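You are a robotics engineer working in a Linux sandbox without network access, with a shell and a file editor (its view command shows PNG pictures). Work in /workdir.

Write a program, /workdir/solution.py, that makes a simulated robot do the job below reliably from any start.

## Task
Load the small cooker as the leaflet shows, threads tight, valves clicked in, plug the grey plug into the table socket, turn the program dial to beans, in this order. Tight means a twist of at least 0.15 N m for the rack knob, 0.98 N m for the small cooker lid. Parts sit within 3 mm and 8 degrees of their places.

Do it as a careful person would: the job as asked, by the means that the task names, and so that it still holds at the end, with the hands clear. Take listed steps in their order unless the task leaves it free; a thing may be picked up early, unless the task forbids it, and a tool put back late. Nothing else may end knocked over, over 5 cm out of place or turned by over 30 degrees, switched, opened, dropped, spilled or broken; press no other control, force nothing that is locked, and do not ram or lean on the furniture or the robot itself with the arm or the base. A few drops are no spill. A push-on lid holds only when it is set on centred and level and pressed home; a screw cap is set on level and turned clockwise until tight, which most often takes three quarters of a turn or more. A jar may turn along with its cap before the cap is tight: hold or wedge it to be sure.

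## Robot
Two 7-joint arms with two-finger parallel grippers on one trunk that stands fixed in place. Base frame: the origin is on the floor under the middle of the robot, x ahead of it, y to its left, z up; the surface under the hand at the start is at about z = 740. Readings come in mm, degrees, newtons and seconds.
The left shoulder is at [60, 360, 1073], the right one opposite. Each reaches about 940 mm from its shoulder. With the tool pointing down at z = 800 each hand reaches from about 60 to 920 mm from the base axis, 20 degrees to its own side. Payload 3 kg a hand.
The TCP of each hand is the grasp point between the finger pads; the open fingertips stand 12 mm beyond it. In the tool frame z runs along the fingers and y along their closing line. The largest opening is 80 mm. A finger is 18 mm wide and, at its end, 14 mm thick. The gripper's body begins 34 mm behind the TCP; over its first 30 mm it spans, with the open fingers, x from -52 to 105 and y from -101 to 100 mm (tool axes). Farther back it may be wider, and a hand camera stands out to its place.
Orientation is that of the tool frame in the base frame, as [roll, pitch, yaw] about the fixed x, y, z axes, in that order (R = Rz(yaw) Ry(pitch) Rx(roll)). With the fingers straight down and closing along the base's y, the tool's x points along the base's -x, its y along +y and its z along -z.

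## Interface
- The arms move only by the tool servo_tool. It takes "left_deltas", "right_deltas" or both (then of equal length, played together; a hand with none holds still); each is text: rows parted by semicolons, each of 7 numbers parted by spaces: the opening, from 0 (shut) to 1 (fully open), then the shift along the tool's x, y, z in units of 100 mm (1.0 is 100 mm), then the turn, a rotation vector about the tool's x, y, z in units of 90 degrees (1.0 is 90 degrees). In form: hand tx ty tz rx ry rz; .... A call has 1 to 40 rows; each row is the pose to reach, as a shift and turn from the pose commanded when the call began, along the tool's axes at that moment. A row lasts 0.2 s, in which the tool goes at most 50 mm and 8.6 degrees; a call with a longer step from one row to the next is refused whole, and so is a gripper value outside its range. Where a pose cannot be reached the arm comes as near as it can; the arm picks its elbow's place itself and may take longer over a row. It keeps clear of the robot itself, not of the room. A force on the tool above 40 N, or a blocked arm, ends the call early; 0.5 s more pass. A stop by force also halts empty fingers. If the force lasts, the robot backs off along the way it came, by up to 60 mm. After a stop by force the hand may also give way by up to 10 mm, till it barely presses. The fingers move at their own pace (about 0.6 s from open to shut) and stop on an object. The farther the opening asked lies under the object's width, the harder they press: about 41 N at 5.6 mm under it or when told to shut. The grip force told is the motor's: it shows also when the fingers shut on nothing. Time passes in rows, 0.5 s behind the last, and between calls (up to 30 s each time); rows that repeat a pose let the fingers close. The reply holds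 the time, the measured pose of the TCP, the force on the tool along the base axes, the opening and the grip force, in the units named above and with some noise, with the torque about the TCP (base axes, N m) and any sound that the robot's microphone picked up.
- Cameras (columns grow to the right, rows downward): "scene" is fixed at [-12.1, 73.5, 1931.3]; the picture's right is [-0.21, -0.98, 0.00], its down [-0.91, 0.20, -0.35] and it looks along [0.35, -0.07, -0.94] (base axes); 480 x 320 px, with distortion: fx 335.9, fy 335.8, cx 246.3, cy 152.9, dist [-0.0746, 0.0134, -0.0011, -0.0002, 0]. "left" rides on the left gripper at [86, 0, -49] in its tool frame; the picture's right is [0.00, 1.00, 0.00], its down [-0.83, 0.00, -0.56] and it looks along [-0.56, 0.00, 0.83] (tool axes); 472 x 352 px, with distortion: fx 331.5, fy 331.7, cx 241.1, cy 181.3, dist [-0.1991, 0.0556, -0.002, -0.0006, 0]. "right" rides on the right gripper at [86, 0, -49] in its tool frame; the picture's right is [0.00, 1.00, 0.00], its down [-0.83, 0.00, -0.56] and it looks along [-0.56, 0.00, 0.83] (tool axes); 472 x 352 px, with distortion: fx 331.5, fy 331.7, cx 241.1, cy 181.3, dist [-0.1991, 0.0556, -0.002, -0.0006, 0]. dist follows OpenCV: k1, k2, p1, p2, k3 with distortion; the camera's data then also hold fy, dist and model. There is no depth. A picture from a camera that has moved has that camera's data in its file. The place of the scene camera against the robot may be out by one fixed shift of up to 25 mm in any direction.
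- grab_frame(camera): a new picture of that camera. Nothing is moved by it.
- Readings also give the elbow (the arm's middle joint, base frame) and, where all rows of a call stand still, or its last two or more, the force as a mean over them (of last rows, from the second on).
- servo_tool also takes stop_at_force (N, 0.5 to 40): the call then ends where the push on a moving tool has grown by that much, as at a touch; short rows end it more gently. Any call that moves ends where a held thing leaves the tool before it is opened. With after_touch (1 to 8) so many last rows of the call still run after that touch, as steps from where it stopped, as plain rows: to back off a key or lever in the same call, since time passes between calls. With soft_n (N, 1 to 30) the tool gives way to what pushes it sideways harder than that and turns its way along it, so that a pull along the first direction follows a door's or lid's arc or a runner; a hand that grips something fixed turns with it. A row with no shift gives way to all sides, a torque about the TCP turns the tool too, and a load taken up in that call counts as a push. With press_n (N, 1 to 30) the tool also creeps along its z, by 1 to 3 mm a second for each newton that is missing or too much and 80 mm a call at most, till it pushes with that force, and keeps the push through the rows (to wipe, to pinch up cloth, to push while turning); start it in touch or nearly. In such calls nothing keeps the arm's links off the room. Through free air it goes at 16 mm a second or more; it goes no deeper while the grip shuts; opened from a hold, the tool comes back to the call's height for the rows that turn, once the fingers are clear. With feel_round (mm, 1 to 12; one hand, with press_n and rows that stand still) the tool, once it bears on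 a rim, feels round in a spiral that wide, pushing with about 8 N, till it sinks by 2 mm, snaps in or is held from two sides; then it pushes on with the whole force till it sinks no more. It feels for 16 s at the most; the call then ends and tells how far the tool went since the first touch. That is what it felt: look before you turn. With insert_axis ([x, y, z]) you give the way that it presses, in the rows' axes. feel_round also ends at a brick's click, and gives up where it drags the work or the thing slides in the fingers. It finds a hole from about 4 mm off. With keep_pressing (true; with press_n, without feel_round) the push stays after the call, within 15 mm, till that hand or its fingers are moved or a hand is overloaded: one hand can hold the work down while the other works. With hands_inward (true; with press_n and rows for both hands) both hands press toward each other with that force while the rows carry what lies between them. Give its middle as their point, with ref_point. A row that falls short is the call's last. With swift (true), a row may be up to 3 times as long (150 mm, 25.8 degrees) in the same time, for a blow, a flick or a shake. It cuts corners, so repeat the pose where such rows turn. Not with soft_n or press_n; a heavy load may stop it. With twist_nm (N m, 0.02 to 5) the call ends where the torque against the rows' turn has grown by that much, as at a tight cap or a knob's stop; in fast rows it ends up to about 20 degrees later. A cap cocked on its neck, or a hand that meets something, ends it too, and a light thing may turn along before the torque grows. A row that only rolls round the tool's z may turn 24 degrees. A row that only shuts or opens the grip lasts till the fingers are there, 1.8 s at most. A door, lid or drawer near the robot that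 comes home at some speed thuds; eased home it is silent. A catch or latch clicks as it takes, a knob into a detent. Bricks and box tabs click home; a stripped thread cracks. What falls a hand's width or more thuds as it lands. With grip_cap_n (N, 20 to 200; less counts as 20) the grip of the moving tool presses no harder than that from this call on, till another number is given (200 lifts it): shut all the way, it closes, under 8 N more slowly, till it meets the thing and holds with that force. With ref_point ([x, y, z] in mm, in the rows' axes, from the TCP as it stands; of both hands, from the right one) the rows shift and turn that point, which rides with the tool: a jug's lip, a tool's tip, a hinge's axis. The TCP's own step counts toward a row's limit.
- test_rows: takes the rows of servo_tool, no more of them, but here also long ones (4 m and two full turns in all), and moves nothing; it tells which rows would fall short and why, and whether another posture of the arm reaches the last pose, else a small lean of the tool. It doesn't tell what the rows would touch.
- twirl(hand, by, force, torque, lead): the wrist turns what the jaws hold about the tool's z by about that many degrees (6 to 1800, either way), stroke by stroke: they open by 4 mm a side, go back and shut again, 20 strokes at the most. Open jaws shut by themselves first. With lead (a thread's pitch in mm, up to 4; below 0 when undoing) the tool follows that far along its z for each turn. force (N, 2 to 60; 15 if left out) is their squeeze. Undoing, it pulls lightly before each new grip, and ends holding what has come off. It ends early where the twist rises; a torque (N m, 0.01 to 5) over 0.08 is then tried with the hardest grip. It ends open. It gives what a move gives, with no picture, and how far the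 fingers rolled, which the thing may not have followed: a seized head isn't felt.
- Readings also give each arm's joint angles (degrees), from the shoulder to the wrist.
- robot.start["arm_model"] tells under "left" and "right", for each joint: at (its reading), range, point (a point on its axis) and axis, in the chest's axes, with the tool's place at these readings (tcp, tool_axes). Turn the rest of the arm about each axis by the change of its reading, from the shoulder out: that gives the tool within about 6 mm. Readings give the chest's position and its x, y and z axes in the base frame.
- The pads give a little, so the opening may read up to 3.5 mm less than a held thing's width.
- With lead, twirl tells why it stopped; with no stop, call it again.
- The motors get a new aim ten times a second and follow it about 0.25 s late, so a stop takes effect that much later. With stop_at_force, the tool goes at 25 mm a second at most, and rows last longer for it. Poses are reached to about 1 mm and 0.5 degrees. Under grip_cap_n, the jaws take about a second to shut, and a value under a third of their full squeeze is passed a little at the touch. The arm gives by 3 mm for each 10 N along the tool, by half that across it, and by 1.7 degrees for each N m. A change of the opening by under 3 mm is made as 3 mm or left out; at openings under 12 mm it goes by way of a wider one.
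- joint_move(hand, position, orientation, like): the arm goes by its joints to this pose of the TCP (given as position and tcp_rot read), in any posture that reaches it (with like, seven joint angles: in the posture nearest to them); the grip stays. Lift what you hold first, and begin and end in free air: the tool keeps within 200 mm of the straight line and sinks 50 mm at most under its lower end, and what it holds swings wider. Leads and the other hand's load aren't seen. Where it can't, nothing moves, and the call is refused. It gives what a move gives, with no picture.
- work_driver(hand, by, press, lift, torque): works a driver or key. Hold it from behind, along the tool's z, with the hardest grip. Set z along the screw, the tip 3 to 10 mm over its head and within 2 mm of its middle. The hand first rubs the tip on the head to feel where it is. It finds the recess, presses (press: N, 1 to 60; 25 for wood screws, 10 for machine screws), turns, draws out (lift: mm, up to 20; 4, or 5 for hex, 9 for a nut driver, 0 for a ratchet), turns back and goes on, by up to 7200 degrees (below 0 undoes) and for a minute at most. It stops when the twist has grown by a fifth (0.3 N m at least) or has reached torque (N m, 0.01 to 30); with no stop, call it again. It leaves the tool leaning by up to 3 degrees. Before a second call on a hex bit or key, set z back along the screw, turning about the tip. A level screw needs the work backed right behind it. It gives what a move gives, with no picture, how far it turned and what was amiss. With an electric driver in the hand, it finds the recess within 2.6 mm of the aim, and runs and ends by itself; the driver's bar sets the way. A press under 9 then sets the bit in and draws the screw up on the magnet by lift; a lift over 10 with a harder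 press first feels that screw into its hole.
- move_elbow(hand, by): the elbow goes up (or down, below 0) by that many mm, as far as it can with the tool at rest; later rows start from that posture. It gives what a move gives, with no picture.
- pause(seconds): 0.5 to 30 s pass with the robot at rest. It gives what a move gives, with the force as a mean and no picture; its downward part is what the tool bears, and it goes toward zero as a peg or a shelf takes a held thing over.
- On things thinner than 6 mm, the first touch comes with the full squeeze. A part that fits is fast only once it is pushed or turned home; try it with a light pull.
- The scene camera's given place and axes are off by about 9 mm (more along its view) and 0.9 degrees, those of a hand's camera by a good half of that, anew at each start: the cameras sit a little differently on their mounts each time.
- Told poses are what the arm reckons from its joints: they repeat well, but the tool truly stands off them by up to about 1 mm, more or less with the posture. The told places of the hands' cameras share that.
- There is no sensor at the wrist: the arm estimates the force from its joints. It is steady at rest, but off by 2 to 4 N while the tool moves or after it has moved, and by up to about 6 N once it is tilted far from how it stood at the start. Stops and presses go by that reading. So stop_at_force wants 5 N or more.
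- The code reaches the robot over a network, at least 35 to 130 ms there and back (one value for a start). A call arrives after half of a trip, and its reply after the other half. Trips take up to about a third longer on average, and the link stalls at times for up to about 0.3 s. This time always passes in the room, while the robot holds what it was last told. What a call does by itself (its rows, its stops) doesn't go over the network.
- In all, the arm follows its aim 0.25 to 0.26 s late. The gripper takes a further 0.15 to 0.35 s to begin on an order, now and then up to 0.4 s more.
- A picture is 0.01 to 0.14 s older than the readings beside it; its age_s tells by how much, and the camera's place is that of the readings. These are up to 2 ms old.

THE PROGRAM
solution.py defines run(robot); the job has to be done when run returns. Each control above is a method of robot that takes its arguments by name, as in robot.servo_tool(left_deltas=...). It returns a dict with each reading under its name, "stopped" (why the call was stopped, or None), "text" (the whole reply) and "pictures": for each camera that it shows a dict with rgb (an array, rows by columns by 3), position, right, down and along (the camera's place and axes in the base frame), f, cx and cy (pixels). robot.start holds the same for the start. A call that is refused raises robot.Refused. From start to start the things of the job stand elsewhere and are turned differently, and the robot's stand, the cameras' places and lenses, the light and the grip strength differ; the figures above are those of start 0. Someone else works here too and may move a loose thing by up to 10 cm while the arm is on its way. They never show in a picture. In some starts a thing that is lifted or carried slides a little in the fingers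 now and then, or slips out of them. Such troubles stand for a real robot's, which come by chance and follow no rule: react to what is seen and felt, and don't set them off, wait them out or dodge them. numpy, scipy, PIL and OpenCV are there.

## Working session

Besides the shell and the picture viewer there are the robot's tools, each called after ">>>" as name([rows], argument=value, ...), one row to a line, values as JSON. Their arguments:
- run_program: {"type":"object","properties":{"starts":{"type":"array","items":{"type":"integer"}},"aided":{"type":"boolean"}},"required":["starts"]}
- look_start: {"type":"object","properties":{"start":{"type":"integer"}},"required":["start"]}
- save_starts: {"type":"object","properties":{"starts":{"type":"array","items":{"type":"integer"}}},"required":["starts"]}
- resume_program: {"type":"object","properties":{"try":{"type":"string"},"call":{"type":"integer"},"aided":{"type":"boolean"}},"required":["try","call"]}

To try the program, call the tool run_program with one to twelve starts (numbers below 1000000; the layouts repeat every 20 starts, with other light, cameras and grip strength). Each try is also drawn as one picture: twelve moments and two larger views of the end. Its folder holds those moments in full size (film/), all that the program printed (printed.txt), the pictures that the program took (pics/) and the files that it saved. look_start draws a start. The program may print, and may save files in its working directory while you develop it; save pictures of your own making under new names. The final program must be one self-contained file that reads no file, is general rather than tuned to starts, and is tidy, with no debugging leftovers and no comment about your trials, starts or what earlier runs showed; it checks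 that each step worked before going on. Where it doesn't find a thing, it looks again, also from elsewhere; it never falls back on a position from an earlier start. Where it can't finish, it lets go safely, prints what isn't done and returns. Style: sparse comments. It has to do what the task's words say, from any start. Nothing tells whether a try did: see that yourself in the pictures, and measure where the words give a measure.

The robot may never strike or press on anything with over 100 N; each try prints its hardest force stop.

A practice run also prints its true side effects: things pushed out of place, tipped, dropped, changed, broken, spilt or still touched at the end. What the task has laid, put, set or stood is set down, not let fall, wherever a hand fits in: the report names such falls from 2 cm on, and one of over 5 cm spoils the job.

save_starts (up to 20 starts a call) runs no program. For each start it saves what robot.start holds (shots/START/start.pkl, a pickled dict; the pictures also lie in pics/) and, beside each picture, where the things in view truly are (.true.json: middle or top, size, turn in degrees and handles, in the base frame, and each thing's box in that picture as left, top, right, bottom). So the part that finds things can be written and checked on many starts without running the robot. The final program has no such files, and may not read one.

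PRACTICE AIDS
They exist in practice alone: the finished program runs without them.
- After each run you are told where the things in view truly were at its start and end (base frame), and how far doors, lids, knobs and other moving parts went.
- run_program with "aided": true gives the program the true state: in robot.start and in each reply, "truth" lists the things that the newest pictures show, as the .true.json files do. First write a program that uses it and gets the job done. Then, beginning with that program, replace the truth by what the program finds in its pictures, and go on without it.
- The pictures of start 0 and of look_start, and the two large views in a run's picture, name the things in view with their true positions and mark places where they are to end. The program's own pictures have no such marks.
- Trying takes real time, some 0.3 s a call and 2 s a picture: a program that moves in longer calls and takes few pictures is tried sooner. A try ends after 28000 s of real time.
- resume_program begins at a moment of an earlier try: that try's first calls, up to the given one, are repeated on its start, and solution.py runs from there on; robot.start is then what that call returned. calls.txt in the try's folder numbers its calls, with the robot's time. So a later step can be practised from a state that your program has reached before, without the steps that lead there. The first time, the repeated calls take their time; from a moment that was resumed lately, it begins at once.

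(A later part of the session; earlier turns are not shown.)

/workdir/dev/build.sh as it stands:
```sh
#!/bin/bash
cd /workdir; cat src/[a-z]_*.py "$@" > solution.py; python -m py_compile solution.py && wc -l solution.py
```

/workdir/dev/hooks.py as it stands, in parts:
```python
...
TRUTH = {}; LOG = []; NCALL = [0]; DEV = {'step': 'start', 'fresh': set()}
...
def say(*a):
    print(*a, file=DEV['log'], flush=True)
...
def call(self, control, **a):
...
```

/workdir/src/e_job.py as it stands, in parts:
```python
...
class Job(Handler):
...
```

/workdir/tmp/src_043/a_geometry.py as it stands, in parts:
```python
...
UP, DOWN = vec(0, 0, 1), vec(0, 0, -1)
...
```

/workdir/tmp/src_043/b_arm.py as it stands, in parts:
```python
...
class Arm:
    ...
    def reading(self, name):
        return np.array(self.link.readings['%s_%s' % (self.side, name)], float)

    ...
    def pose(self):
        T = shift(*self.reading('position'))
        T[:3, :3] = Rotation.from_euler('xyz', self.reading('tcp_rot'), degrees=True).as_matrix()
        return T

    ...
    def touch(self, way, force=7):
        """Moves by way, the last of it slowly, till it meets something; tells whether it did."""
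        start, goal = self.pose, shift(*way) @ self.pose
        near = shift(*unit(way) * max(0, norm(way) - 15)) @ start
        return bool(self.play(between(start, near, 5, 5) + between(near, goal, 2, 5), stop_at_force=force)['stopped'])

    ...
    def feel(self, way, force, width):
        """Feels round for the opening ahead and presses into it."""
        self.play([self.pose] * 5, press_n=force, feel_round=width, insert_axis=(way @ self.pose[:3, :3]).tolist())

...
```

>>> run_program(starts=[1230,1231,1232,1233,1234,1235,1236,1237,1238,1239])

```text
start 1230: the program ran to its end; ended at 1124 s after 544 calls; force stops 0; side effects: none; picture: runs/043_start1230/film.png
truly, at the start (base frame, mm): small inner pot middle [701.0, 232.0, 810.0], turned -89.0 degrees; pan rack middle [395.0, 171.0, 796.0], turned -106.0 degrees; bean pan middle [656.0, 464.0, 761.0], turned -124.0 degrees; rice pan middle [419.0, 387.0, 761.0], turned -4.0 degrees; drip cup middle [422.0, -60.0, 761.0], turned 172.0 degrees; rice spoon middle [478.0, -604.0, 747.0], turned -86.0 degrees; rack knob middle [407.0, -204.0, 751.0], turned 127.0 degrees; small cooker lid middle [447.0, -385.0, 786.0], turned 6.0 degrees; steam valve middle [418.0, 3.0, 752.0], turned 47.0 degrees; float valve middle [510.0, 139.0, 747.0], turned -178.0 degrees; grey plug middle [685.0, -494.0, 752.0], turned -90.0 degrees; table socket middle [792.0, -494.0, 787.0], turned -90.0 degrees; program dial middle [463.0, -74.0, 827.0], turned to 0.0 degrees (shut 0.0, open 210.0); small cooker cord middle [677.0, -324.0, 748.0]; small cooker middle [588.0, -76.0, 832.0], turned -90.0 degrees; pin block middle [370.0, -109.0, 748.0], turned -90.0 degrees
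truly, at the end (base frame, mm): drip cup middle [653.0, -191.0, 876.0], turned -152.0 degrees; rice spoon middle [529.0, 45.0, 910.0], turned -152.0 degrees; small cooker lid middle [590.0, -74.0, 972.0], turned -90.0 degrees; steam valve middle [646.0, -110.0, 986.0], turned -99.0 degrees; grey plug middle [770.0, -494.0, 787.0], turned -90.0 degrees; table socket middle [792.0, -494.0, 787.0], turned -90.0 degrees; program dial middle [463.0, -74.0, 827.0], turned to 210.0 degrees (shut 0.0, open 210.0); small cooker middle [588.0, -76.0, 832.0], turned -90.0 degrees
truly, parts that move: program dial turns from 0 (shut) to 210 (open) degrees: 0 at the start, 0 to 210 on the way, 210 at the end
Trying again, as the spoon does not go in.
Trying again, as the spoon slipped in the hand.
Trying again, as the spoon is not in its place.

start 1231: the program ran to its end; ended at 959 s after 411 calls; force stops 0; side effects: none; picture: runs/043_start1231/film.png
truly, at the start (base frame, mm): small inner pot middle [645.0, 245.0, 810.0], turned -92.0 degrees; pan rack middle [347.0, 242.0, 796.0], turned 41.0 degrees; bean pan middle [580.0, 492.0, 761.0], turned -15.0 degrees; rice pan middle [374.0, 457.0, 761.0], turned 86.0 degrees; drip cup middle [364.0, -109.0, 761.0], turned -176.0 degrees; rice spoon middle [467.0, -543.0, 747.0], turned -104.0 degrees; rack knob middle [371.0, -11.0, 751.0], turned -101.0 degrees; small cooker lid middle [395.0, -339.0, 786.0], turned -54.0 degrees; steam valve middle [248.0, -28.0, 752.0], turned 6.0 degrees; float valve middle [497.0, 228.0, 747.0], turned 54.0 degrees; grey plug middle [635.0, -444.0, 752.0], turned -90.0 degrees; table socket middle [742.0, -444.0, 787.0], turned -90.0 degrees; program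 dial middle [413.0, -24.0, 827.0], turned to 0.0 degrees (shut 0.0, open 210.0); small cooker middle [538.0, -26.0, 832.0], turned -90.0 degrees; leaflet middle [828.0, -24.0, 1033.0], turned -90.0 degrees; small cooker cord middle [627.0, -274.0, 748.0]
truly, at the end (base frame, mm): drip cup middle [603.0, -141.0, 876.0], turned -152.0 degrees; rice spoon middle [477.0, 92.0, 910.0], turned 29.0 degrees; small cooker lid middle [540.0, -24.0, 972.0], turned -89.0 degrees; steam valve middle [597.0, -59.0, 986.0], turned -1.0 degrees; grey plug middle [720.0, -444.0, 787.0], turned -90.0 degrees; table socket middle [742.0, -444.0, 787.0], turned -90.0 degrees; program dial middle [413.0, -24.0, 827.0], turned to 210.0 degrees (shut 0.0, open 210.0); small cooker middle [538.0, -26.0, 832.0], turned -90.0 degrees; pin block middle [320.0, -59.0, 748.0], turned -90.0 degrees
truly, parts that move: program dial turns from 0 (shut) to 210 (open) degrees: 0 at the start, 0 to 210 on the way, 210 at the end

start 1232: the program ran to its end; ended at 1041 s after 494 calls; force stops 0; side effects: none; picture: runs/043_start1232/film.png
truly, at the start (base frame, mm): small inner pot middle [740.0, 294.0, 810.0], turned -96.0 degrees; pan rack middle [458.0, 289.0, 796.0], turned -76.0 degrees; bean pan middle [657.0, 516.0, 761.0], turned -94.0 degrees; rice pan middle [445.0, 510.0, 761.0], turned -85.0 degrees; drip cup middle [473.0, -62.0, 761.0], turned -105.0 degrees; rice spoon middle [479.0, -483.0, 747.0], turned -96.0 degrees; rack knob middle [444.0, 45.0, 751.0], turned 20.0 degrees; small cooker lid middle [495.0, -289.0, 786.0], turned -54.0 degrees; steam valve middle [576.0, 249.0, 752.0], turned -168.0 degrees; grey plug middle [735.0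, -394.0, 752.0], turned -90.0 degrees; table socket middle [842.0, -394.0, 787.0], turned -90.0 degrees; program dial middle [513.0, 26.0, 827.0], turned to 0.0 degrees (shut 0.0, open 210.0); small cooker middle [638.0, 24.0, 832.0], turned -90.0 degrees; small cooker cord middle [727.0, -224.0, 748.0]; pin block middle [420.0, -9.0, 748.0], turned -90.0 degrees
truly, at the end (base frame, mm): drip cup middle [702.0, -92.0, 876.0], turned 29.0 degrees; rice spoon middle [575.0, 144.0, 910.0], turned 28.0 degrees; small cooker lid middle [640.0, 26.0, 972.0], turned -89.0 degrees; steam valve middle [696.0, -9.0, 986.0], turned -156.0 degrees; float valve middle [695.0, 67.0, 984.0], turned 68.0 degrees; grey plug middle [820.0, -394.0, 787.0], turned -90.0 degrees; table socket middle [842.0, -394.0, 787.0], turned -90.0 degrees; program dial middle [513.0, 25.0, 827.0], turned to 210.0 degrees (shut 0.0, open 210.0); small cooker middle [638.0, 24.0, 832.0], turned -90.0 degrees; pin block middle [420.0, -9.0, 748.0], turned -90.0 degrees
truly, parts that move: program dial turns from 0 (shut) to 210 (open) degrees: 0 at the start, 0 to 210 on the way, 210 at the end
Trying again, as there is no way to carry the spoon.
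Trying again, as the spoon slipped in the hand.

start 1233: the program ran to its end; ended at 883 s after 405 calls; force stops 0; side effects: none; picture: runs/043_start1233/film.png
truly, at the start (base frame, mm): small inner pot middle [629.0, 237.0, 810.0], turned -90.0 degrees; pan rack middle [380.0, 224.0, 796.0], turned 102.0 degrees; bean pan middle [601.0, 454.0, 761.0], turned -91.0 degrees; rice pan middle [387.0, 428.0, 761.0], turned -106.0 degrees; drip cup middle [322.0, -120.0, 761.0], turned 10.0 degrees; rice spoon middle [473.0, -540.0, 747.0], turned -84.0 degrees; rack knob middle [370.0, 92.0, 751.0], turned 94.0 degrees; small cooker lid middle [395.0, -339.0, 786.0], turned -54.0 degrees; steam valve middle [383.0, -31.0, 752.0], turned 176.0 degrees; float valve middle [378.0, -107.0, 747.0], turned -180.0 degrees; grey plug middle [635.0, -444.0, 752.0], turned -90.0 degrees; table socket middle [742.0, -444.0, 787.0], turned -90.0 degrees; program dial middle [413.0, -24.0, 827.0], turned to 0.0 degrees (shut 0.0, open 210.0); small cooker middle [538.0, -26.0, 832.0], turned -90.0 degrees; small cooker cord middle [626.0, -274.0, 748.0]; pin block middle [320.0, -59.0, 748.0], turned -90.0 degrees
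truly, at the end (base frame, mm): rice spoon middle [476.0, 93.0, 910.0], turned 29.0 degrees; small cooker lid middle [540.0, -24.0, 972.0], turned -90.0 degrees; grey plug middle [719.0, -444.0, 787.0], turned -90.0 degrees; table socket middle [742.0, -444.0, 787.0], turned -90.0 degrees; program dial middle [413.0, -24.0, 827.0], turned to 210.0 degrees (shut 0.0, open 210.0); small cooker middle [538.0, -26.0, 832.0], turned -90.0 degrees; pin block middle [320.0, -59.0, 748.0], turned -90.0 degrees
truly, parts that move: program dial turns from 0 (shut) to 210 (open) degrees: 0 at the start, 0 to 210 on the way, 210 at the end

start 1234: the program ran to its end; ended at 985 s after 445 calls; force stops 0; side effects: none; picture: runs/043_start1234/film.png
truly, at the start (base frame, mm): small inner pot middle [572.0, 186.0, 810.0], turned -93.0 degrees; pan rack middle [278.0, 114.0, 796.0], turned 87.0 degrees; bean pan middle [488.0, 426.0, 761.0], turned 101.0 degrees; rice pan middle [280.0, 431.0, 761.0], turned -170.0 degrees; drip cup middle [371.0, -254.0, 761.0], turned 0.0 degrees; rice spoon middle [397.0, -581.0, 747.0], turned -87.0 degrees; rack knob middle [317.0, -18.0, 751.0], turned 146.0 degrees; small cooker lid middle [365.0, -410.0, 786.0], turned -90.0 degrees; steam valve middle [252.0, 225.0, 752.0], turned 68.0 degrees; grey plug middle [585.0, -494.0, 752.0], turned -90.0 degrees; table socket middle [692.0, -494.0, 787.0], turned -90.0 degrees; program dial middle [363.0, -74.0, 827.0], turned to 0.0 degrees (shut 0.0, open 210.0); small cooker middle [488.0, -76.0, 832.0], turned -90.0 degrees; small cooker cord middle [577.0, -324.0, 748.0]; leaflet middle [778.0, -74.0, 1033.0], turned -90.0 degrees; pin block middle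 [270.0, -109.0, 748.0], turned -90.0 degrees
truly, at the end (base frame, mm): rice spoon middle [426.0, 44.0, 910.0], turned 28.0 degrees; small cooker lid middle [490.0, -74.0, 972.0], turned -90.0 degrees; steam valve middle [546.0, -110.0, 986.0], turned 71.0 degrees; grey plug middle [670.0, -494.0, 787.0], turned -90.0 degrees; table socket middle [692.0, -494.0, 787.0], turned -90.0 degrees; program dial middle [363.0, -74.0, 827.0], turned to 210.0 degrees (shut 0.0, open 210.0); small cooker middle [488.0, -76.0, 832.0], turned -90.0 degrees; pin block middle [270.0, -109.0, 748.0], turned -90.0 degrees
truly, parts that move: program dial turns from 0 (shut) to 210 (open) degrees: 0 at the start, 0 to 210 on the way, 210 at the end

start 1235: the program ran to its end; ended at 624 s after 443 calls; force stops 0; side effects: none; picture: runs/043_start1235/film.png
truly, at the start (base frame, mm): small inner pot middle [636.0, 247.0, 810.0], turned -93.0 degrees; pan rack middle [385.0, 225.0, 796.0], turned -88.0 degrees; bean pan middle [615.0, 493.0, 761.0], turned -50.0 degrees; rice pan middle [377.0, 423.0, 761.0], turned -87.0 degrees; drip cup middle [306.0, 43.0, 761.0], turned -170.0 degrees; rack knob middle [259.0, 376.0, 751.0], turned -5.0 degrees; small cooker lid middle [395.0, -339.0, 786.0], turned -54.0 degrees; steam valve middle [263.0, 265.0, 752.0], turned 87.0 degrees; grey plug middle [635.0, -444.0, 752.0], turned -90.0 degrees; table socket middle [742.0, -444.0, 787.0], turned -90.0 degrees; program dial middle [413.0, -24.0, 827.0], turned to 0.0 degrees (shut 0.0, open 210.0); leaflet middle [828.0, -24.0, 1033.0], turned -90.0 degrees; small cooker middle [538.0, -26.0, 832.0], turned -90.0 degrees; small cooker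 cord middle [626.0, -274.0, 748.0]
truly, at the end (base frame, mm): small inner pot middle [847.0, 319.0, 810.0], turned -116.0 degrees; pan rack middle [385.0, 225.0, 796.0], turned -88.0 degrees; bean pan middle [615.0, 493.0, 761.0], turned -50.0 degrees; rice pan middle [377.0, 423.0, 761.0], turned -87.0 degrees; drip cup middle [306.0, 43.0, 761.0], turned -170.0 degrees; rack knob middle [259.0, 376.0, 751.0], turned -5.0 degrees; small cooker lid middle [395.0, -339.0, 786.0], turned -54.0 degrees; steam valve middle [263.0, 265.0, 752.0], turned 87.0 degrees; float valve middle [314.0, -130.0, 747.0], turned -133.0 degrees; grey plug middle [635.0, -444.0, 752.0], turned -90.0 degrees; table socket middle [742.0, -444.0, 787.0], turned -90.0 degrees; program dial middle [413.0, -24.0, 827.0], turned to 0.0 degrees (shut 0.0, open 210.0); small cooker middle [538.0, -26.0, 832.0], turned -90.0 degrees; leaflet middle [828.0, -24.0, 1033.0], turned -90.0 degrees; pin block middle [320.0, -59.0, 748.0], turned -90.0 degrees
truly, parts that move: program dial turns from 0 (shut) to 210 (open) degrees: 0 at the start, 0 to 0 on the way, 0 at the end
Trying again, as the pot slipped in the hand.
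Trying again, as the pot was not found.
Trying again, as the pot was not found.
Trying again, as the pot was not found.
Stopped, as the pot was not found. Not done: pot, rack, bean pan, rice pan, knob, centring, lid, steam valve, float valve, drip cup, spoon, plug, dial.

start 1236: the program ran to its end; ended at 374 s after 182 calls; force stops 5, the hardest at 42 N; side effects: mini tipped; picture: runs/043_start1236/film.png
truly, at the start (base frame, mm): small inner pot middle [685.0, 215.0, 810.0], turned -95.0 degrees; pan rack middle [371.0, 28.0, 796.0], turned 9.0 degrees; bean pan middle [702.0, 454.0, 761.0], turned 95.0 degrees; rice pan middle [422.0, 369.0, 761.0], turned 11.0 degrees; drip cup middle [333.0, -240.0, 761.0], turned 108.0 degrees; rice spoon middle [482.0, -657.0, 747.0], turned -87.0 degrees; rack knob middle [427.0, 201.0, 751.0], turned -38.0 degrees; small cooker lid middle [437.0, -426.0, 786.0], turned -13.0 degrees; steam valve middle [433.0, 144.0, 752.0], turned 80.0 degrees; float valve middle [435.0, -200.0, 747.0], turned -176.0 degrees; grey plug middle [685.0, -544.0, 752.0], turned -90.0 degrees; table socket middle [792.0, -544.0, 787.0], turned -90.0 degrees; program dial middle [463.0, -124.0, 827.0], turned to 0.0 degrees (shut 0.0, open 210.0); small cooker middle [588.0, -126.0, 832.0], turned -90.0 degrees; leaflet middle [878.0, -124.0, 1033.0], turned -90.0 degrees; pin block middle [370.0, -159.0, 748.0], turned -90.0 degrees
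truly, at the end (base frame, mm): small inner pot middle [522.0, 0.0, 884.0], turned -115.0 degrees; bean pan middle [428.0, 196.0, 781.0], turned 114.0 degrees; rice pan middle [426.0, 199.0, 823.0], turned 32.0 degrees; drip cup middle [333.0, -240.0, 761.0], turned 108.0 degrees; rice spoon middle [482.0, -657.0, 747.0], turned -87.0 degrees; rack knob middle [424.0, 204.0, 860.0], turned -45.0 degrees; small cooker lid middle [437.0, -426.0, 786.0], turned -13.0 degrees; steam valve middle [434.0, 145.0, 753.0], turned 85.0 degrees; grey plug middle [672.0, -313.0, 758.0], turned -33.0 degrees; table socket middle [792.0, -544.0, 787.0], turned -90.0 degrees; program dial middle [425.0, -61.0, 813.0], turned to 0.0 degrees (shut 0.0, open 210.0); small cooker middle [534.0, -33.0, 870.0], turned -113.0 degrees
truly, parts that move: program dial turns from 0 (shut) to 210 (open) degrees: 0 at the start, 0 to 0 on the way, 0 at the end
Trying again, as the knob does not go in.
Trying again, as the left hand was stopped on its way (stopped in row 15 (left hand): the force on the tool passed its limit at 40 N (the readings are from after the stop); the commanded pose is now the measured one).
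Trying again, as the left hand was stopped on its way (stopped in row 4 (left hand): the force on the tool passed its limit at 41 N (the readings are from after the stop); the commanded pose is now the measured one).
Trying again, as the left hand was stopped on its way (stopped in row 4 (left hand): the force on the tool passed its limit at 42 N (the readings are from after the stop); the commanded pose is now the measured one).
Stopped, as the left hand was stopped on its way (stopped in row 4 (left hand): the force on the tool passed its limit at 42 N (the readings are from after the stop); the commanded pose is now the measured one). Not done: knob, centring, lid, steam valve, float valve, drip cup, spoon, plug, dial.
While clearing the hands: the left hand was stopped on its way (stopped in row 4 (left hand): the force on the tool passed its limit at 40 N (the readings are from after the stop); the commanded pose is now the measured one)

start 1237: the program ran to its end; ended at 1748 s after 923 calls; force stops 0; side effects: none; picture: runs/043_start1237/film.png
truly, at the start (base frame, mm): small inner pot middle [625.0, 302.0, 810.0], turned -102.0 degrees; pan rack middle [334.0, 276.0, 796.0], turned -86.0 degrees; bean pan middle [581.0, 541.0, 761.0], turned 165.0 degrees; rice pan middle [339.0, 500.0, 761.0], turned 116.0 degrees; drip cup middle [302.0, -82.0, 761.0], turned 30.0 degrees; rice spoon middle [438.0, -494.0, 747.0], turned -77.0 degrees; rack knob middle [259.0, 123.0, 751.0], turned 149.0 degrees; small cooker lid middle [395.0, -289.0, 786.0], turned -54.0 degrees; steam valve middle [345.0, 107.0, 752.0], turned -54.0 degrees; grey plug middle [635.0, -394.0, 752.0], turned -90.0 degrees; table socket middle [742.0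, -394.0, 787.0], turned -90.0 degrees; program dial middle [413.0, 26.0, 827.0], turned to 0.0 degrees (shut 0.0, open 210.0); small cooker cord middle [626.0, -224.0, 748.0]; leaflet middle [828.0, 26.0, 1033.0], turned -90.0 degrees; small cooker middle [538.0, 24.0, 832.0], turned -90.0 degrees
truly, at the end (base frame, mm): drip cup middle [504.0, -96.0, 876.0], turned -165.0 degrees; rice spoon middle [433.0, 162.0, 910.0], turned 15.0 degrees; small cooker lid middle [469.0, 32.0, 972.0], turned -102.0 degrees; steam valve middle [516.0, -15.0, 986.0], turned 175.0 degrees; grey plug middle [720.0, -394.0, 787.0], turned -90.0 degrees; table socket middle [742.0, -394.0, 787.0], turned -90.0 degrees; program dial middle [345.0, 60.0, 827.0], turned to 210.0 degrees (shut 0.0, open 210.0); small cooker middle [466.0, 31.0, 832.0], turned -103.0 degrees; pin block middle [320.0, -9.0, 748.0], turned -90.0 degrees
truly, parts that move: program dial turns from 0 (shut) to 210 (open) degrees: 0 at the start, 0 to 210 on the way, 210 at the end
Trying again, as the pot slipped in the hand.
Trying again, as the knob does not go in.
Trying again, as the float valve slipped in the hand.
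Trying again, as there is no way to carry the spoon.
Trying again, as the spoon slipped in the hand.

start 1238: the program ran to its end; ended at 930 s after 404 calls; force stops 0; side effects: none; picture: runs/043_start1238/film.png
truly, at the start (base frame, mm): small inner pot middle [646.0, 239.0, 810.0], turned -85.0 degrees; pan rack middle [398.0, 301.0, 796.0], turned 103.0 degrees; bean pan middle [650.0, 476.0, 761.0], turned -21.0 degrees; rice pan middle [419.0, 504.0, 761.0], turned -168.0 degrees; drip cup middle [430.0, 170.0, 761.0], turned 113.0 degrees; rice spoon middle [515.0, -553.0, 747.0], turned -108.0 degrees; rack knob middle [337.0, -132.0, 751.0], turned 153.0 degrees; small cooker lid middle [395.0, -339.0, 786.0], turned -54.0 degrees; steam valve middle [263.0, 171.0, 752.0], turned 176.0 degrees; float valve middle [350.0, 27.0, 747.0], turned -105.0 degrees; grey plug middle [635.0, -444.0, 752.0], turned -90.0 degrees; table socket middle [742.0, -444.0, 787.0], turned -90.0 degrees; program dial middle [413.0, -24.0, 827.0], turned to 0.0 degrees (shut 0.0, open 210.0); small cooker cord middle [627.0, -274.0, 748.0]; small cooker middle [538.0, -26.0, 832.0], turned -90.0 degrees; leaflet middle [828.0, -24.0, 1033.0], turned -90.0 degrees
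truly, at the end (base frame, mm): drip cup middle [604.0, -142.0, 876.0], turned -151.0 degrees; rice spoon middle [475.0, 92.0, 910.0], turned 29.0 degrees; small cooker lid middle [540.0, -24.0, 972.0], turned -89.0 degrees; steam valve middle [596.0, -59.0, 986.0], turned 171.0 degrees; float valve middle [595.0, 17.0, 984.0], turned 15.0 degrees; grey plug middle [720.0, -444.0, 787.0], turned -90.0 degrees; table socket middle [742.0, -444.0, 787.0], turned -90.0 degrees; program dial middle [413.0, -26.0, 827.0], turned to 210.0 degrees (shut 0.0, open 210.0); small cooker middle [538.0, -26.0, 832.0], turned -89.0 degrees
truly, parts that move: program dial turns from 0 (shut) to 210 (open) degrees: 0 at the start, 0 to 210 on the way, 210 at the end

start 1239: the program ran to its end; ended at 1040 s after 489 calls; force stops 0; side effects: none; picture: runs/043_start1239/film.png
truly, at the start (base frame, mm): small inner pot middle [632.0, 288.0, 810.0], turned -93.0 degrees; pan rack middle [407.0, 287.0, 796.0], turned -153.0 degrees; bean pan middle [699.0, 570.0, 761.0], turned 35.0 degrees; rice pan middle [397.0, 501.0, 761.0], turned -93.0 degrees; drip cup middle [322.0, 79.0, 761.0], turned -177.0 degrees; rice spoon middle [515.0, -484.0, 747.0], turned -91.0 degrees; rack knob middle [314.0, -53.0, 751.0], turned 156.0 degrees; small cooker lid middle [445.0, -289.0, 786.0], turned -54.0 degrees; steam valve middle [404.0, 64.0, 752.0], turned 169.0 degrees; grey plug middle [685.0, -394.0, 752.0], turned -90.0 degrees; table socket middle [792.0, -394.0, 787.0], turned -90.0 degrees; program dial middle [463.0, 26.0, 827.0], turned to 0.0 degrees (shut 0.0, open 210.0); small cooker middle [588.0, 24.0, 832.0], turned -90.0 degrees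; small cooker cord middle [676.0, -224.0, 748.0]; leaflet middle [878.0, 26.0, 1033.0], turned -90.0 degrees
truly, at the end (base frame, mm): drip cup middle [652.0, -92.0, 876.0], turned -152.0 degrees; rice spoon middle [530.0, 145.0, 910.0], turned 28.0 degrees; small cooker lid middle [591.0, 25.0, 972.0], turned -90.0 degrees; steam valve middle [646.0, -11.0, 986.0], turned 162.0 degrees; grey plug middle [770.0, -394.0, 787.0], turned -90.0 degrees; table socket middle [792.0, -394.0, 787.0], turned -90.0 degrees; program dial middle [463.0, 26.0, 827.0], turned to 210.0 degrees (shut 0.0, open 210.0); small cooker middle [589.0, 23.0, 832.0], turned -90.0 degrees; pin block middle [370.0, -9.0, 748.0], turned -90.0 degrees
truly, parts that move: program dial turns from 0 (shut) to 210 (open) degrees: 0 at the start, 0 to 210 on the way, 210 at the end
Trying again, as the drip cup does not go in.
```

```bash
cd /workdir
ls runs/043_start1236/pics | tr '\n' ' '; sed -n 90,185p runs/043_start1236/calls.txt | awk '{printf "%s:%s:%s ", $1, $2, substr($4,1,5)}'
```

```text
000_left.json 000_left.png 000_right.json 000_right.png 000_scene.json 000_scene.png 006_left.json 006_left.png 009_left.json 009_left.png 013_left.json 013_left.png 016_left.json 016_left.png 022_right.json 022_right.png 025_right.json 025_right.png 029_right.json 029_right.png 033_right.json 033_right.png 037_right.json 037_right.png 042_right.json 042_right.png 045_right.json 045_right.png 051_left.json 051_left.png 055_left.json 055_left.png 060_left.json 060_left.png 066_left.json 066_left.png 087_left.json 087_left.png 097_left.json 097_left.png 107_left.json 107_left.png 113_right.json 113_right.png 128_right.json 128_right.png 134_left.json 134_left.png 149_left.json 149_left.png 152_left.json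 152_left.png 168_left.json 168_left.png 173_left.json 173_left.png 90:174.4:servo 91:174.7:test_ 92:180.3:servo 93:180.3:grab_ 94:181.8:servo 95:184.7:servo 96:186.5:servo 97:188.4:servo 98:188.6:test_ 99:191.6:servo 100:192.5:servo 101:200.5:servo 102:202.2:servo 103:204.2:servo 104:204.3:test_ 105:206.5:servo 106:206.5:grab_ 107:207.1:test_ 108:212.3:servo 109:212.5:test_ 110:216.3:servo 111:216.4:grab_ 112:217.8:servo 113:220.8:servo 114:222.6:servo 115:224.5:servo 116:224.8:test_ 117:229.6:servo 118:230.5:servo 119:236.0:servo 120:237.6:servo 121:239.4:servo 122:239.6:test_ 123:244.0:servo 124:244.1:grab_ 125:244.7:test_ 126:248.8:servo 127:248.9:grab_ 128:250.3:servo 129:253.3:servo 130:254.8:servo 131:256.8:servo 132:257.0:test_ 133:261.6:servo 134:262.6:servo 135:263.5:servo 136:269.1:servo 137:270.6:servo 138:272.4:servo 139:272.6:test_ 140:275.4:servo 141:275.4:grab_ 142:276.2:test_ 143:280.9:servo 144:281.9:servo 145:281.9:grab_ 146:283.2:servo 147:286.1:servo 148:287.7:servo 149:289.7:servo 150:289.9:test_ 151:293.4:servo 152:294.4:servo 153:295.3:servo 154:296.5:servo 155:313.7:servo 156:314.9:servo 157:332.0:servo 158:333.3:servo 159:350.5:servo 160:351.5:servo 161:352.6:servo 162:352.8:test_ 163:356.4:servo 164:357.6:servo 165:357.7:test_ 166:358.8:servo 167:360.0:servo 168:360.1:test_ 169:361.4:servo 170:362.5:servo 171:362.6:test_ 172:363.9:servo 173:365.0:servo 174:365.1:test_ 175:366.4:servo 176:367.4:servo 177:369.4:servo 178:370.7:servo 179:370.8:test_ 180:372.6:servo 181:372.6:test_ 182:374.0:servo 
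```

View /workdir/runs/043_start1236/film.png

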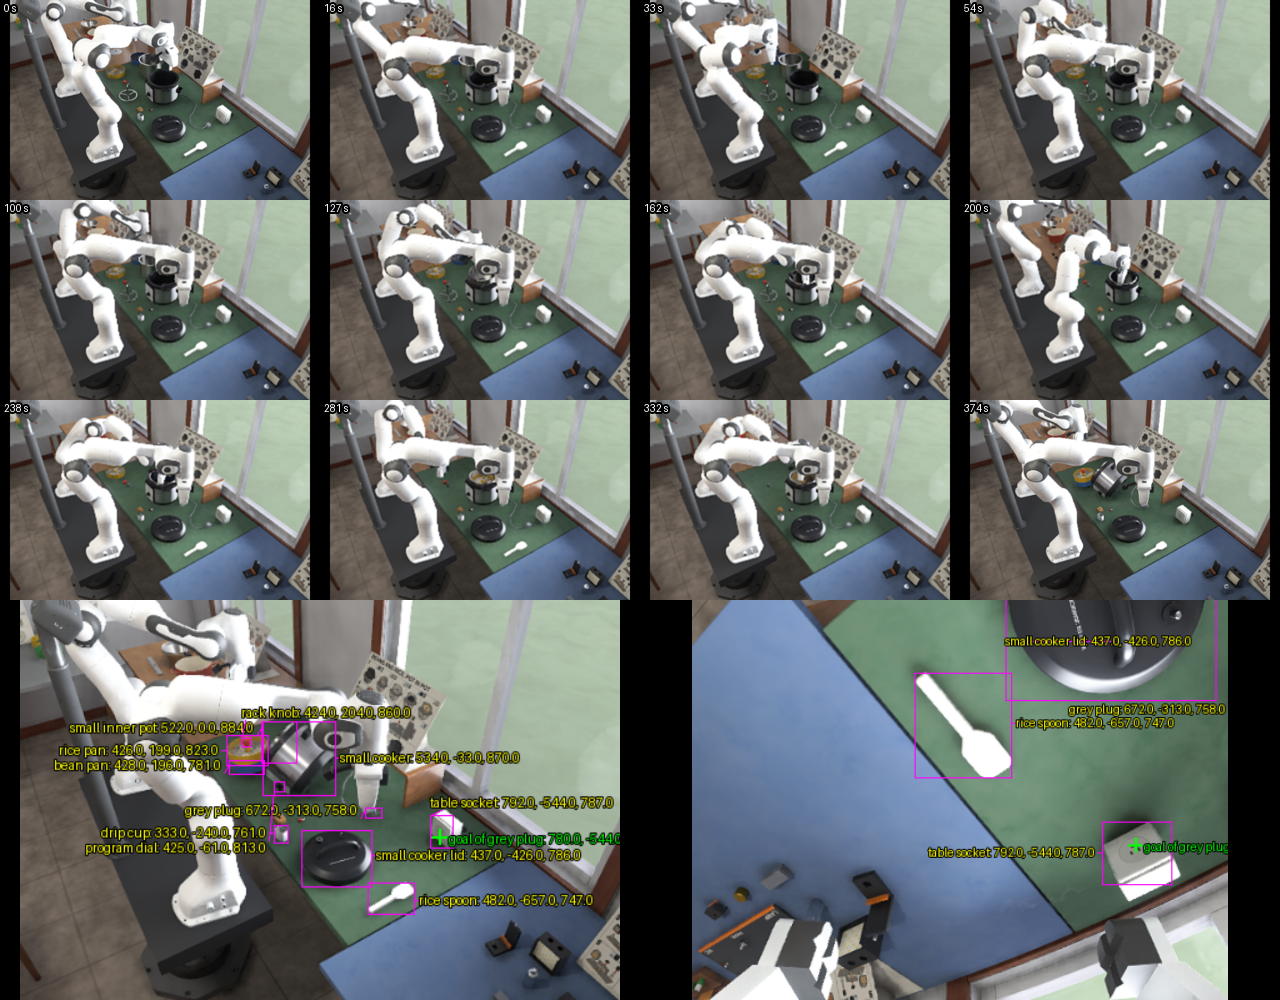

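```bash
cd /workdir; cat > dev/x5.py <<'EOF'

def run(robot):
    DEV['log'] = open('log.txt', 'w'); DEV['t0'] = time.time()
    job = Job(robot); L, R = job.arms; L.opening = 0
    say('start', L.pose[:3, 3], L.reading('tcp_rot'), L.gap, L.reading('contact_force'))
    def shot(a):
        job.link.call('grab_frame', camera=a)
        for k in ('knob', 'rack', 'rice pan', 'pot', 'cooker'):
            if k in DEV['fresh']: say('   ', k, {f: TRUTH[k].get(f) for f in ('centre', 'tilt', 'yaw', 'foot_top_z')})
    shot('left')
    L.touch(DOWN * 26, 6); shot('left')
    for _ in range(2):
        L.feel(DOWN, 10, 3); shot('left'); L.touch(DOWN * 16, 6)
EOF
dev/build.sh dev/hooks.py dev/x5.py; awk '{printf "%s:%s:%s ", $1, $2, substr($4,1,5)}' runs/043_start1237/calls.txt | cut -c1-6500
```

```text
2336 solution.py
1:0.1:test_ 2:3.0:servo 3:3.1:test_ 4:5.7:servo 5:5.8:grab_ 6:5.9:test_ 7:8.4:servo 8:8.5:grab_ 9:8.6:test_ 10:11.2:servo 11:11.3:grab_ 12:11.4:test_ 13:13.5:servo 14:13.6:grab_ 15:13.7:test_ 16:16.3:servo 17:16.4:test_ 18:18.9:servo 19:19.0:grab_ 20:19.1:test_ 21:21.3:servo 22:21.3:grab_ 23:21.5:test_ 24:24.0:servo 25:24.1:grab_ 26:24.3:test_ 27:26.8:servo 28:26.9:grab_ 29:30.1:test_ 30:33.0:servo 31:33.1:grab_ 32:33.3:test_ 33:37.0:servo 34:37.1:grab_ 35:37.3:test_ 36:41.3:servo 37:41.3:grab_ 38:41.5:test_ 39:48.3:servo 40:49.3:servo 41:49.4:test_ 42:53.4:servo 43:54.3:servo 44:54.4:grab_ 45:54.5:test_ 46:58.3:servo 47:58.4:grab_ 48:58.6:test_ 49:62.5:servo 50:62.6:grab_ 51:92.7:test_ 52:97.2:servo 53:98.2:servo 54:98.3:grab_ 55:99.7:servo 56:102.7:servo 57:104.3:servo 58:107.2:servo 59:108.3:servo 60:108.5:test_ 61:110.0:servo 62:113.4:servo 63:114.8:servo 64:115.7:servo 65:117.1:servo 66:118.9:servo 67:118.9:grab_ 68:119.4:test_ 69:123.3:servo 70:124.3:servo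 71:124.5:test_ 72:128.9:servo 73:128.9:grab_ 74:129.1:test_ 75:133.5:servo 76:133.7:test_ 77:137.1:servo 78:138.1:servo 79:138.1:grab_ 80:139.3:test_ 81:142.7:servo 82:143.7:servo 83:143.7:grab_ 84:145.2:servo 85:148.1:servo 86:149.7:servo 87:152.8:servo 88:153.0:test_ 89:156.3:servo 90:157.8:servo 91:158.7:servo 92:165.7:servo 93:166.7:servo 94:168.2:servo 95:170.0:servo 96:170.2:test_ 97:172.9:servo 98:173.0:grab_ 99:174.0:test_ 100:178.6:servo 101:179.5:servo 102:179.8:test_ 103:185.7:servo 104:185.8:grab_ 105:187.2:servo 106:190.2:servo 107:192.0:servo 108:193.9:servo 109:194.2:test_ 110:197.7:servo 111:198.7:servo 112:206.3:servo 113:208.1:servo 114:209.9:servo 115:210.1:test_ 116:212.8:servo 117:212.9:grab_ 118:213.5:test_ 119:218.7:servo 120:219.7:servo 121:219.9:test_ 122:223.3:servo 123:223.3:grab_ 124:224.8:servo 125:227.7:servo 126:229.3:servo 127:231.3:servo 128:231.5:test_ 129:235.9:servo 130:236.9:servo 131:242.6:servo 132:244.1:servo 133:245.9:servo 134:246.1:test_ 135:248.5:servo 136:248.5:grab_ 137:249.4:test_ 138:250.9:servo 139:255.6:joint 140:255.8:test_ 141:258.3:servo 142:258.4:grab_ 143:260.6:servo 144:263.6:servo 145:265.4:servo 146:268.1:servo 147:268.3:test_ 148:272.9:servo 149:273.8:servo 150:278.9:servo 151:280.4:servo 152:282.2:servo 153:282.4:test_ 154:284.5:servo 155:284.6:grab_ 156:285.3:test_ 157:290.5:servo 158:290.8:test_ 159:296.5:servo 160:296.6:grab_ 161:297.8:servo 162:300.8:servo 163:302.3:servo 164:304.3:servo 165:304.5:test_ 166:307.7:servo 167:308.6:servo 168:310.1:servo 169:327.3:servo 170:328.4:servo 171:345.6:servo 172:346.7:servo 173:363.9:servo 174:364.9:servo 175:366.0:servo 176:366.2:test_ 177:369.8:servo 178:370.8:servo 179:374.1:servo 180:375.5:servo 181:376.4:servo 182:378.2:servo 183:379.6:servo 184:379.6:grab_ 185:379.9:test_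 186:383.2:servo 187:384.2:servo 188:384.2:grab_ 189:384.4:test_ 190:389.0:servo 191:389.2:test_ 192:392.6:servo 193:392.6:grab_ 194:394.0:test_ 195:396.1:servo 196:396.2:grab_ 197:396.4:test_ 198:400.8:servo 199:400.8:grab_ 200:401.4:test_ 201:405.0:servo 202:406.0:servo 203:406.0:grab_ 204:406.4:test_ 205:409.0:servo 206:409.2:test_ 207:414.2:servo 208:414.3:grab_ 209:414.6:test_ 210:416.1:servo 211:416.5:test_ 212:418.8:servo 213:424.2:joint 214:424.3:test_ 215:427.3:servo 216:427.3:grab_ 217:427.9:test_ 218:430.9:servo 219:430.9:grab_ 220:431.4:test_ 221:435.8:servo 222:436.0:test_ 223:442.2:servo 224:443.1:servo 225:443.2:grab_ 226:444.4:servo 227:447.4:servo 228:449.0:servo 229:450.9:servo 230:451.1:test_ 231:454.3:servo 232:455.3:servo 233:456.6:servo 234:461.6:servo 235:490.2:twirl 236:491.4:servo 237:520.7:twirl 238:521.9:servo 239:551.6:twirl 240:552.7:servo 241:582.3:twirl 242:583.7:servo 243:613.5:twirl 244:614.7:servo 245:644.6:twirl 246:645.9:servo 247:659.1:twirl 248:660.4:servo 249:661.8:servo 250:662.0:test_ 251:664.6:servo 252:664.6:grab_ 253:664.9:test_ 254:666.3:servo 255:666.4:grab_ 256:666.6:test_ 257:669.8:servo 258:673.0:servo 259:673.9:servo 260:675.1:servo 261:675.3:test_ 262:678.0:servo 263:678.1:grab_ 264:678.4:test_ 265:681.0:servo 266:681.9:servo 267:683.5:servo 268:685.0:servo 269:689.8:servo 270:691.6:servo 271:693.2:servo 272:693.3:test_ 273:695.9:servo 274:696.9:servo 275:696.9:grab_ 276:697.2:test_ 277:699.7:servo 278:700.7:servo 279:701.7:servo 280:703.2:servo 281:704.8:servo 282:709.2:servo 283:710.7:servo 284:712.3:servo 285:712.5:test_ 286:715.0:servo 287:715.1:grab_ 288:715.6:test_ 289:721.0:servo 290:722.0:servo 291:722.0:grab_ 292:723.5:servo 293:726.4:servo 294:728.0:servo 295:730.0:servo 296:730.2:test_ 297:734.0:servo 298:734.9:servo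 299:735.9:servo 300:738.5:servo 301:740.5:servo 302:742.6:servo 303:744.8:servo 304:746.6:servo 305:748.1:servo 306:749.7:servo 307:751.3:servo 308:752.8:servo 309:754.4:servo 310:756.0:servo 311:757.5:servo 312:759.3:servo 313:759.4:grab_ 314:759.6:test_ 315:761.8:servo 316:761.9:grab_ 317:762.0:test_ 318:766.2:servo 319:766.4:test_ 320:769.8:servo 321:769.8:grab_ 322:781.3:test_ 323:784.6:servo 324:785.6:servo 325:785.9:test_ 326:785.9:test_ 327:786.0:test_ 328:786.1:test_ 329:786.2:test_ 330:788.0:servo 331:790.5:joint 332:790.7:test_ 333:790.8:test_ 334:790.8:test_ 335:790.9:test_ 336:792.4:joint 337:792.5:test_ 338:792.6:test_ 339:794.1:joint 340:794.3:test_ 341:794.4:test_ 342:794.6:test_ 343:794.6:test_ 344:794.7:test_ 345:794.8:test_ 346:794.9:test_ 347:798.7:servo 348:799.7:servo 349:799.9:test_ 350:803.4:servo 351:803.5:grab_ 352:803.7:test_ 353:808.6:servo 354:808.7:grab_ 355:809.5:test_ 356:811.3:servo 357:813.8:joint 358:813.9:test_ 359:816.7:servo 360:816.8:grab_ 361:818.7:test_ 362:822.7:servo 363:823.0:test_ 364:824.8:servo 365:828.0:joint 366:828.2:test_ 367:831.5:servo 368:832.5:servo 369:832.6:grab_ 370:833.8:servo 371:837.0:servo 372:838.5:servo 373:841.0:servo 374:841.3:test_ 375:841.4:test_ 376:841.5:test_ 377:841.5:test_ 378:841.7:test_ 379:841.8:test_ 380:841.9:test_ 381:841.9:test_ 382:842.1:test_ 383:845.6:servo 384:849.0:joint 385:849.2:test_ 386:851.9:servo 387:852.9:servo 388:854.7:servo 389:856.3:servo 390:857.2:servo 391:858.8:servo 392:860.2:servo 393:860.3:grab_ 394:860.5:test_ 395:862.6:servo 396:863.6:servo 397:863.7:grab_ 398:863.9:test_ 399:866.6:servo 400:866.7:grab_ 401:867.4:test_ 402:869.4:servo 403:869.5:grab_ 404:869.6:test_ 405:872.4:servo 406:872.5:grab_ 407:872.7:test_ 408:877.0:servo 409:877.1:grab_ 410:878.1:test_ 411:880.9:servo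 412:880.9:grab_ 413:882.3:test_ 414:888.1:servo 415:888.1:grab_ 416:889.4:servo 417:892.5:servo 
```

>>> resume_program(try="043_start1236", call=153, aided=true)

```text
start 1236: the program ran to its end; ended at 334 s after 9 calls; force stops 0; side effects: mini knob is still touched; picture: runs/044_start1236/film.png
truly, at the start (base frame, mm): small inner pot middle [685.0, 215.0, 810.0], turned -95.0 degrees; pan rack middle [371.0, 28.0, 796.0], turned 9.0 degrees; bean pan middle [702.0, 454.0, 761.0], turned 95.0 degrees; rice pan middle [422.0, 369.0, 761.0], turned 11.0 degrees; drip cup middle [333.0, -240.0, 761.0], turned 108.0 degrees; rice spoon middle [482.0, -657.0, 747.0], turned -87.0 degrees; rack knob middle [427.0, 201.0, 751.0], turned -38.0 degrees; small cooker lid middle [437.0, -426.0, 786.0], turned -13.0 degrees; steam valve middle [433.0, 144.0, 752.0], turned 80.0 degrees; float valve middle [435.0, -200.0, 747.0], turned -176.0 degrees; grey plug middle [685.0, -544.0, 752.0], turned -90.0 degrees; table socket middle [792.0, -544.0, 787.0], turned -90.0 degrees; program dial middle [463.0, -124.0, 827.0], turned to 0.0 degrees (shut 0.0, open 210.0); small cooker middle [588.0, -126.0, 832.0], turned -90.0 degrees; leaflet middle [878.0, -124.0, 1033.0], turned -90.0 degrees; pin block middle [370.0, -159.0, 748.0], turned -90.0 degrees
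truly, at the end (base frame, mm): small inner pot middle [589.0, -126.0, 870.0], turned -95.0 degrees; bean pan middle [592.0, -124.0, 840.0], turned 94.0 degrees; rice pan middle [592.0, -124.0, 882.0], turned 13.0 degrees; drip cup middle [333.0, -240.0, 761.0], turned 108.0 degrees; rice spoon middle [482.0, -657.0, 747.0], turned -87.0 degrees; rack knob middle [592.0, -124.0, 920.0], turned -40.0 degrees; small cooker lid middle [437.0, -426.0, 786.0], turned -13.0 degrees; steam valve middle [433.0, 144.0, 752.0], turned 80.0 degrees; grey plug middle [685.0, -544.0, 752.0], turned -90.0 degrees; table socket middle [792.0, -544.0, 787.0], turned -90.0 degrees; program dial middle [463.0, -124.0, 827.0], turned to 0.0 degrees (shut 0.0, open 210.0); small cooker middle [588.0, -126.0, 832.0], turned -90.0 degrees; leaflet middle [878.0, -124.0, 1033.0], turned -90.0 degrees; pin block middle [370.0, -159.0, 748.0], turned -90.0 degrees; small cooker cord middle [677.0, -374.0, 748.0]
truly, parts that move: program dial turns from 0 (shut) to 210 (open) degrees: 0 at the start, 0 to 0 on the way, 0 at the end
```

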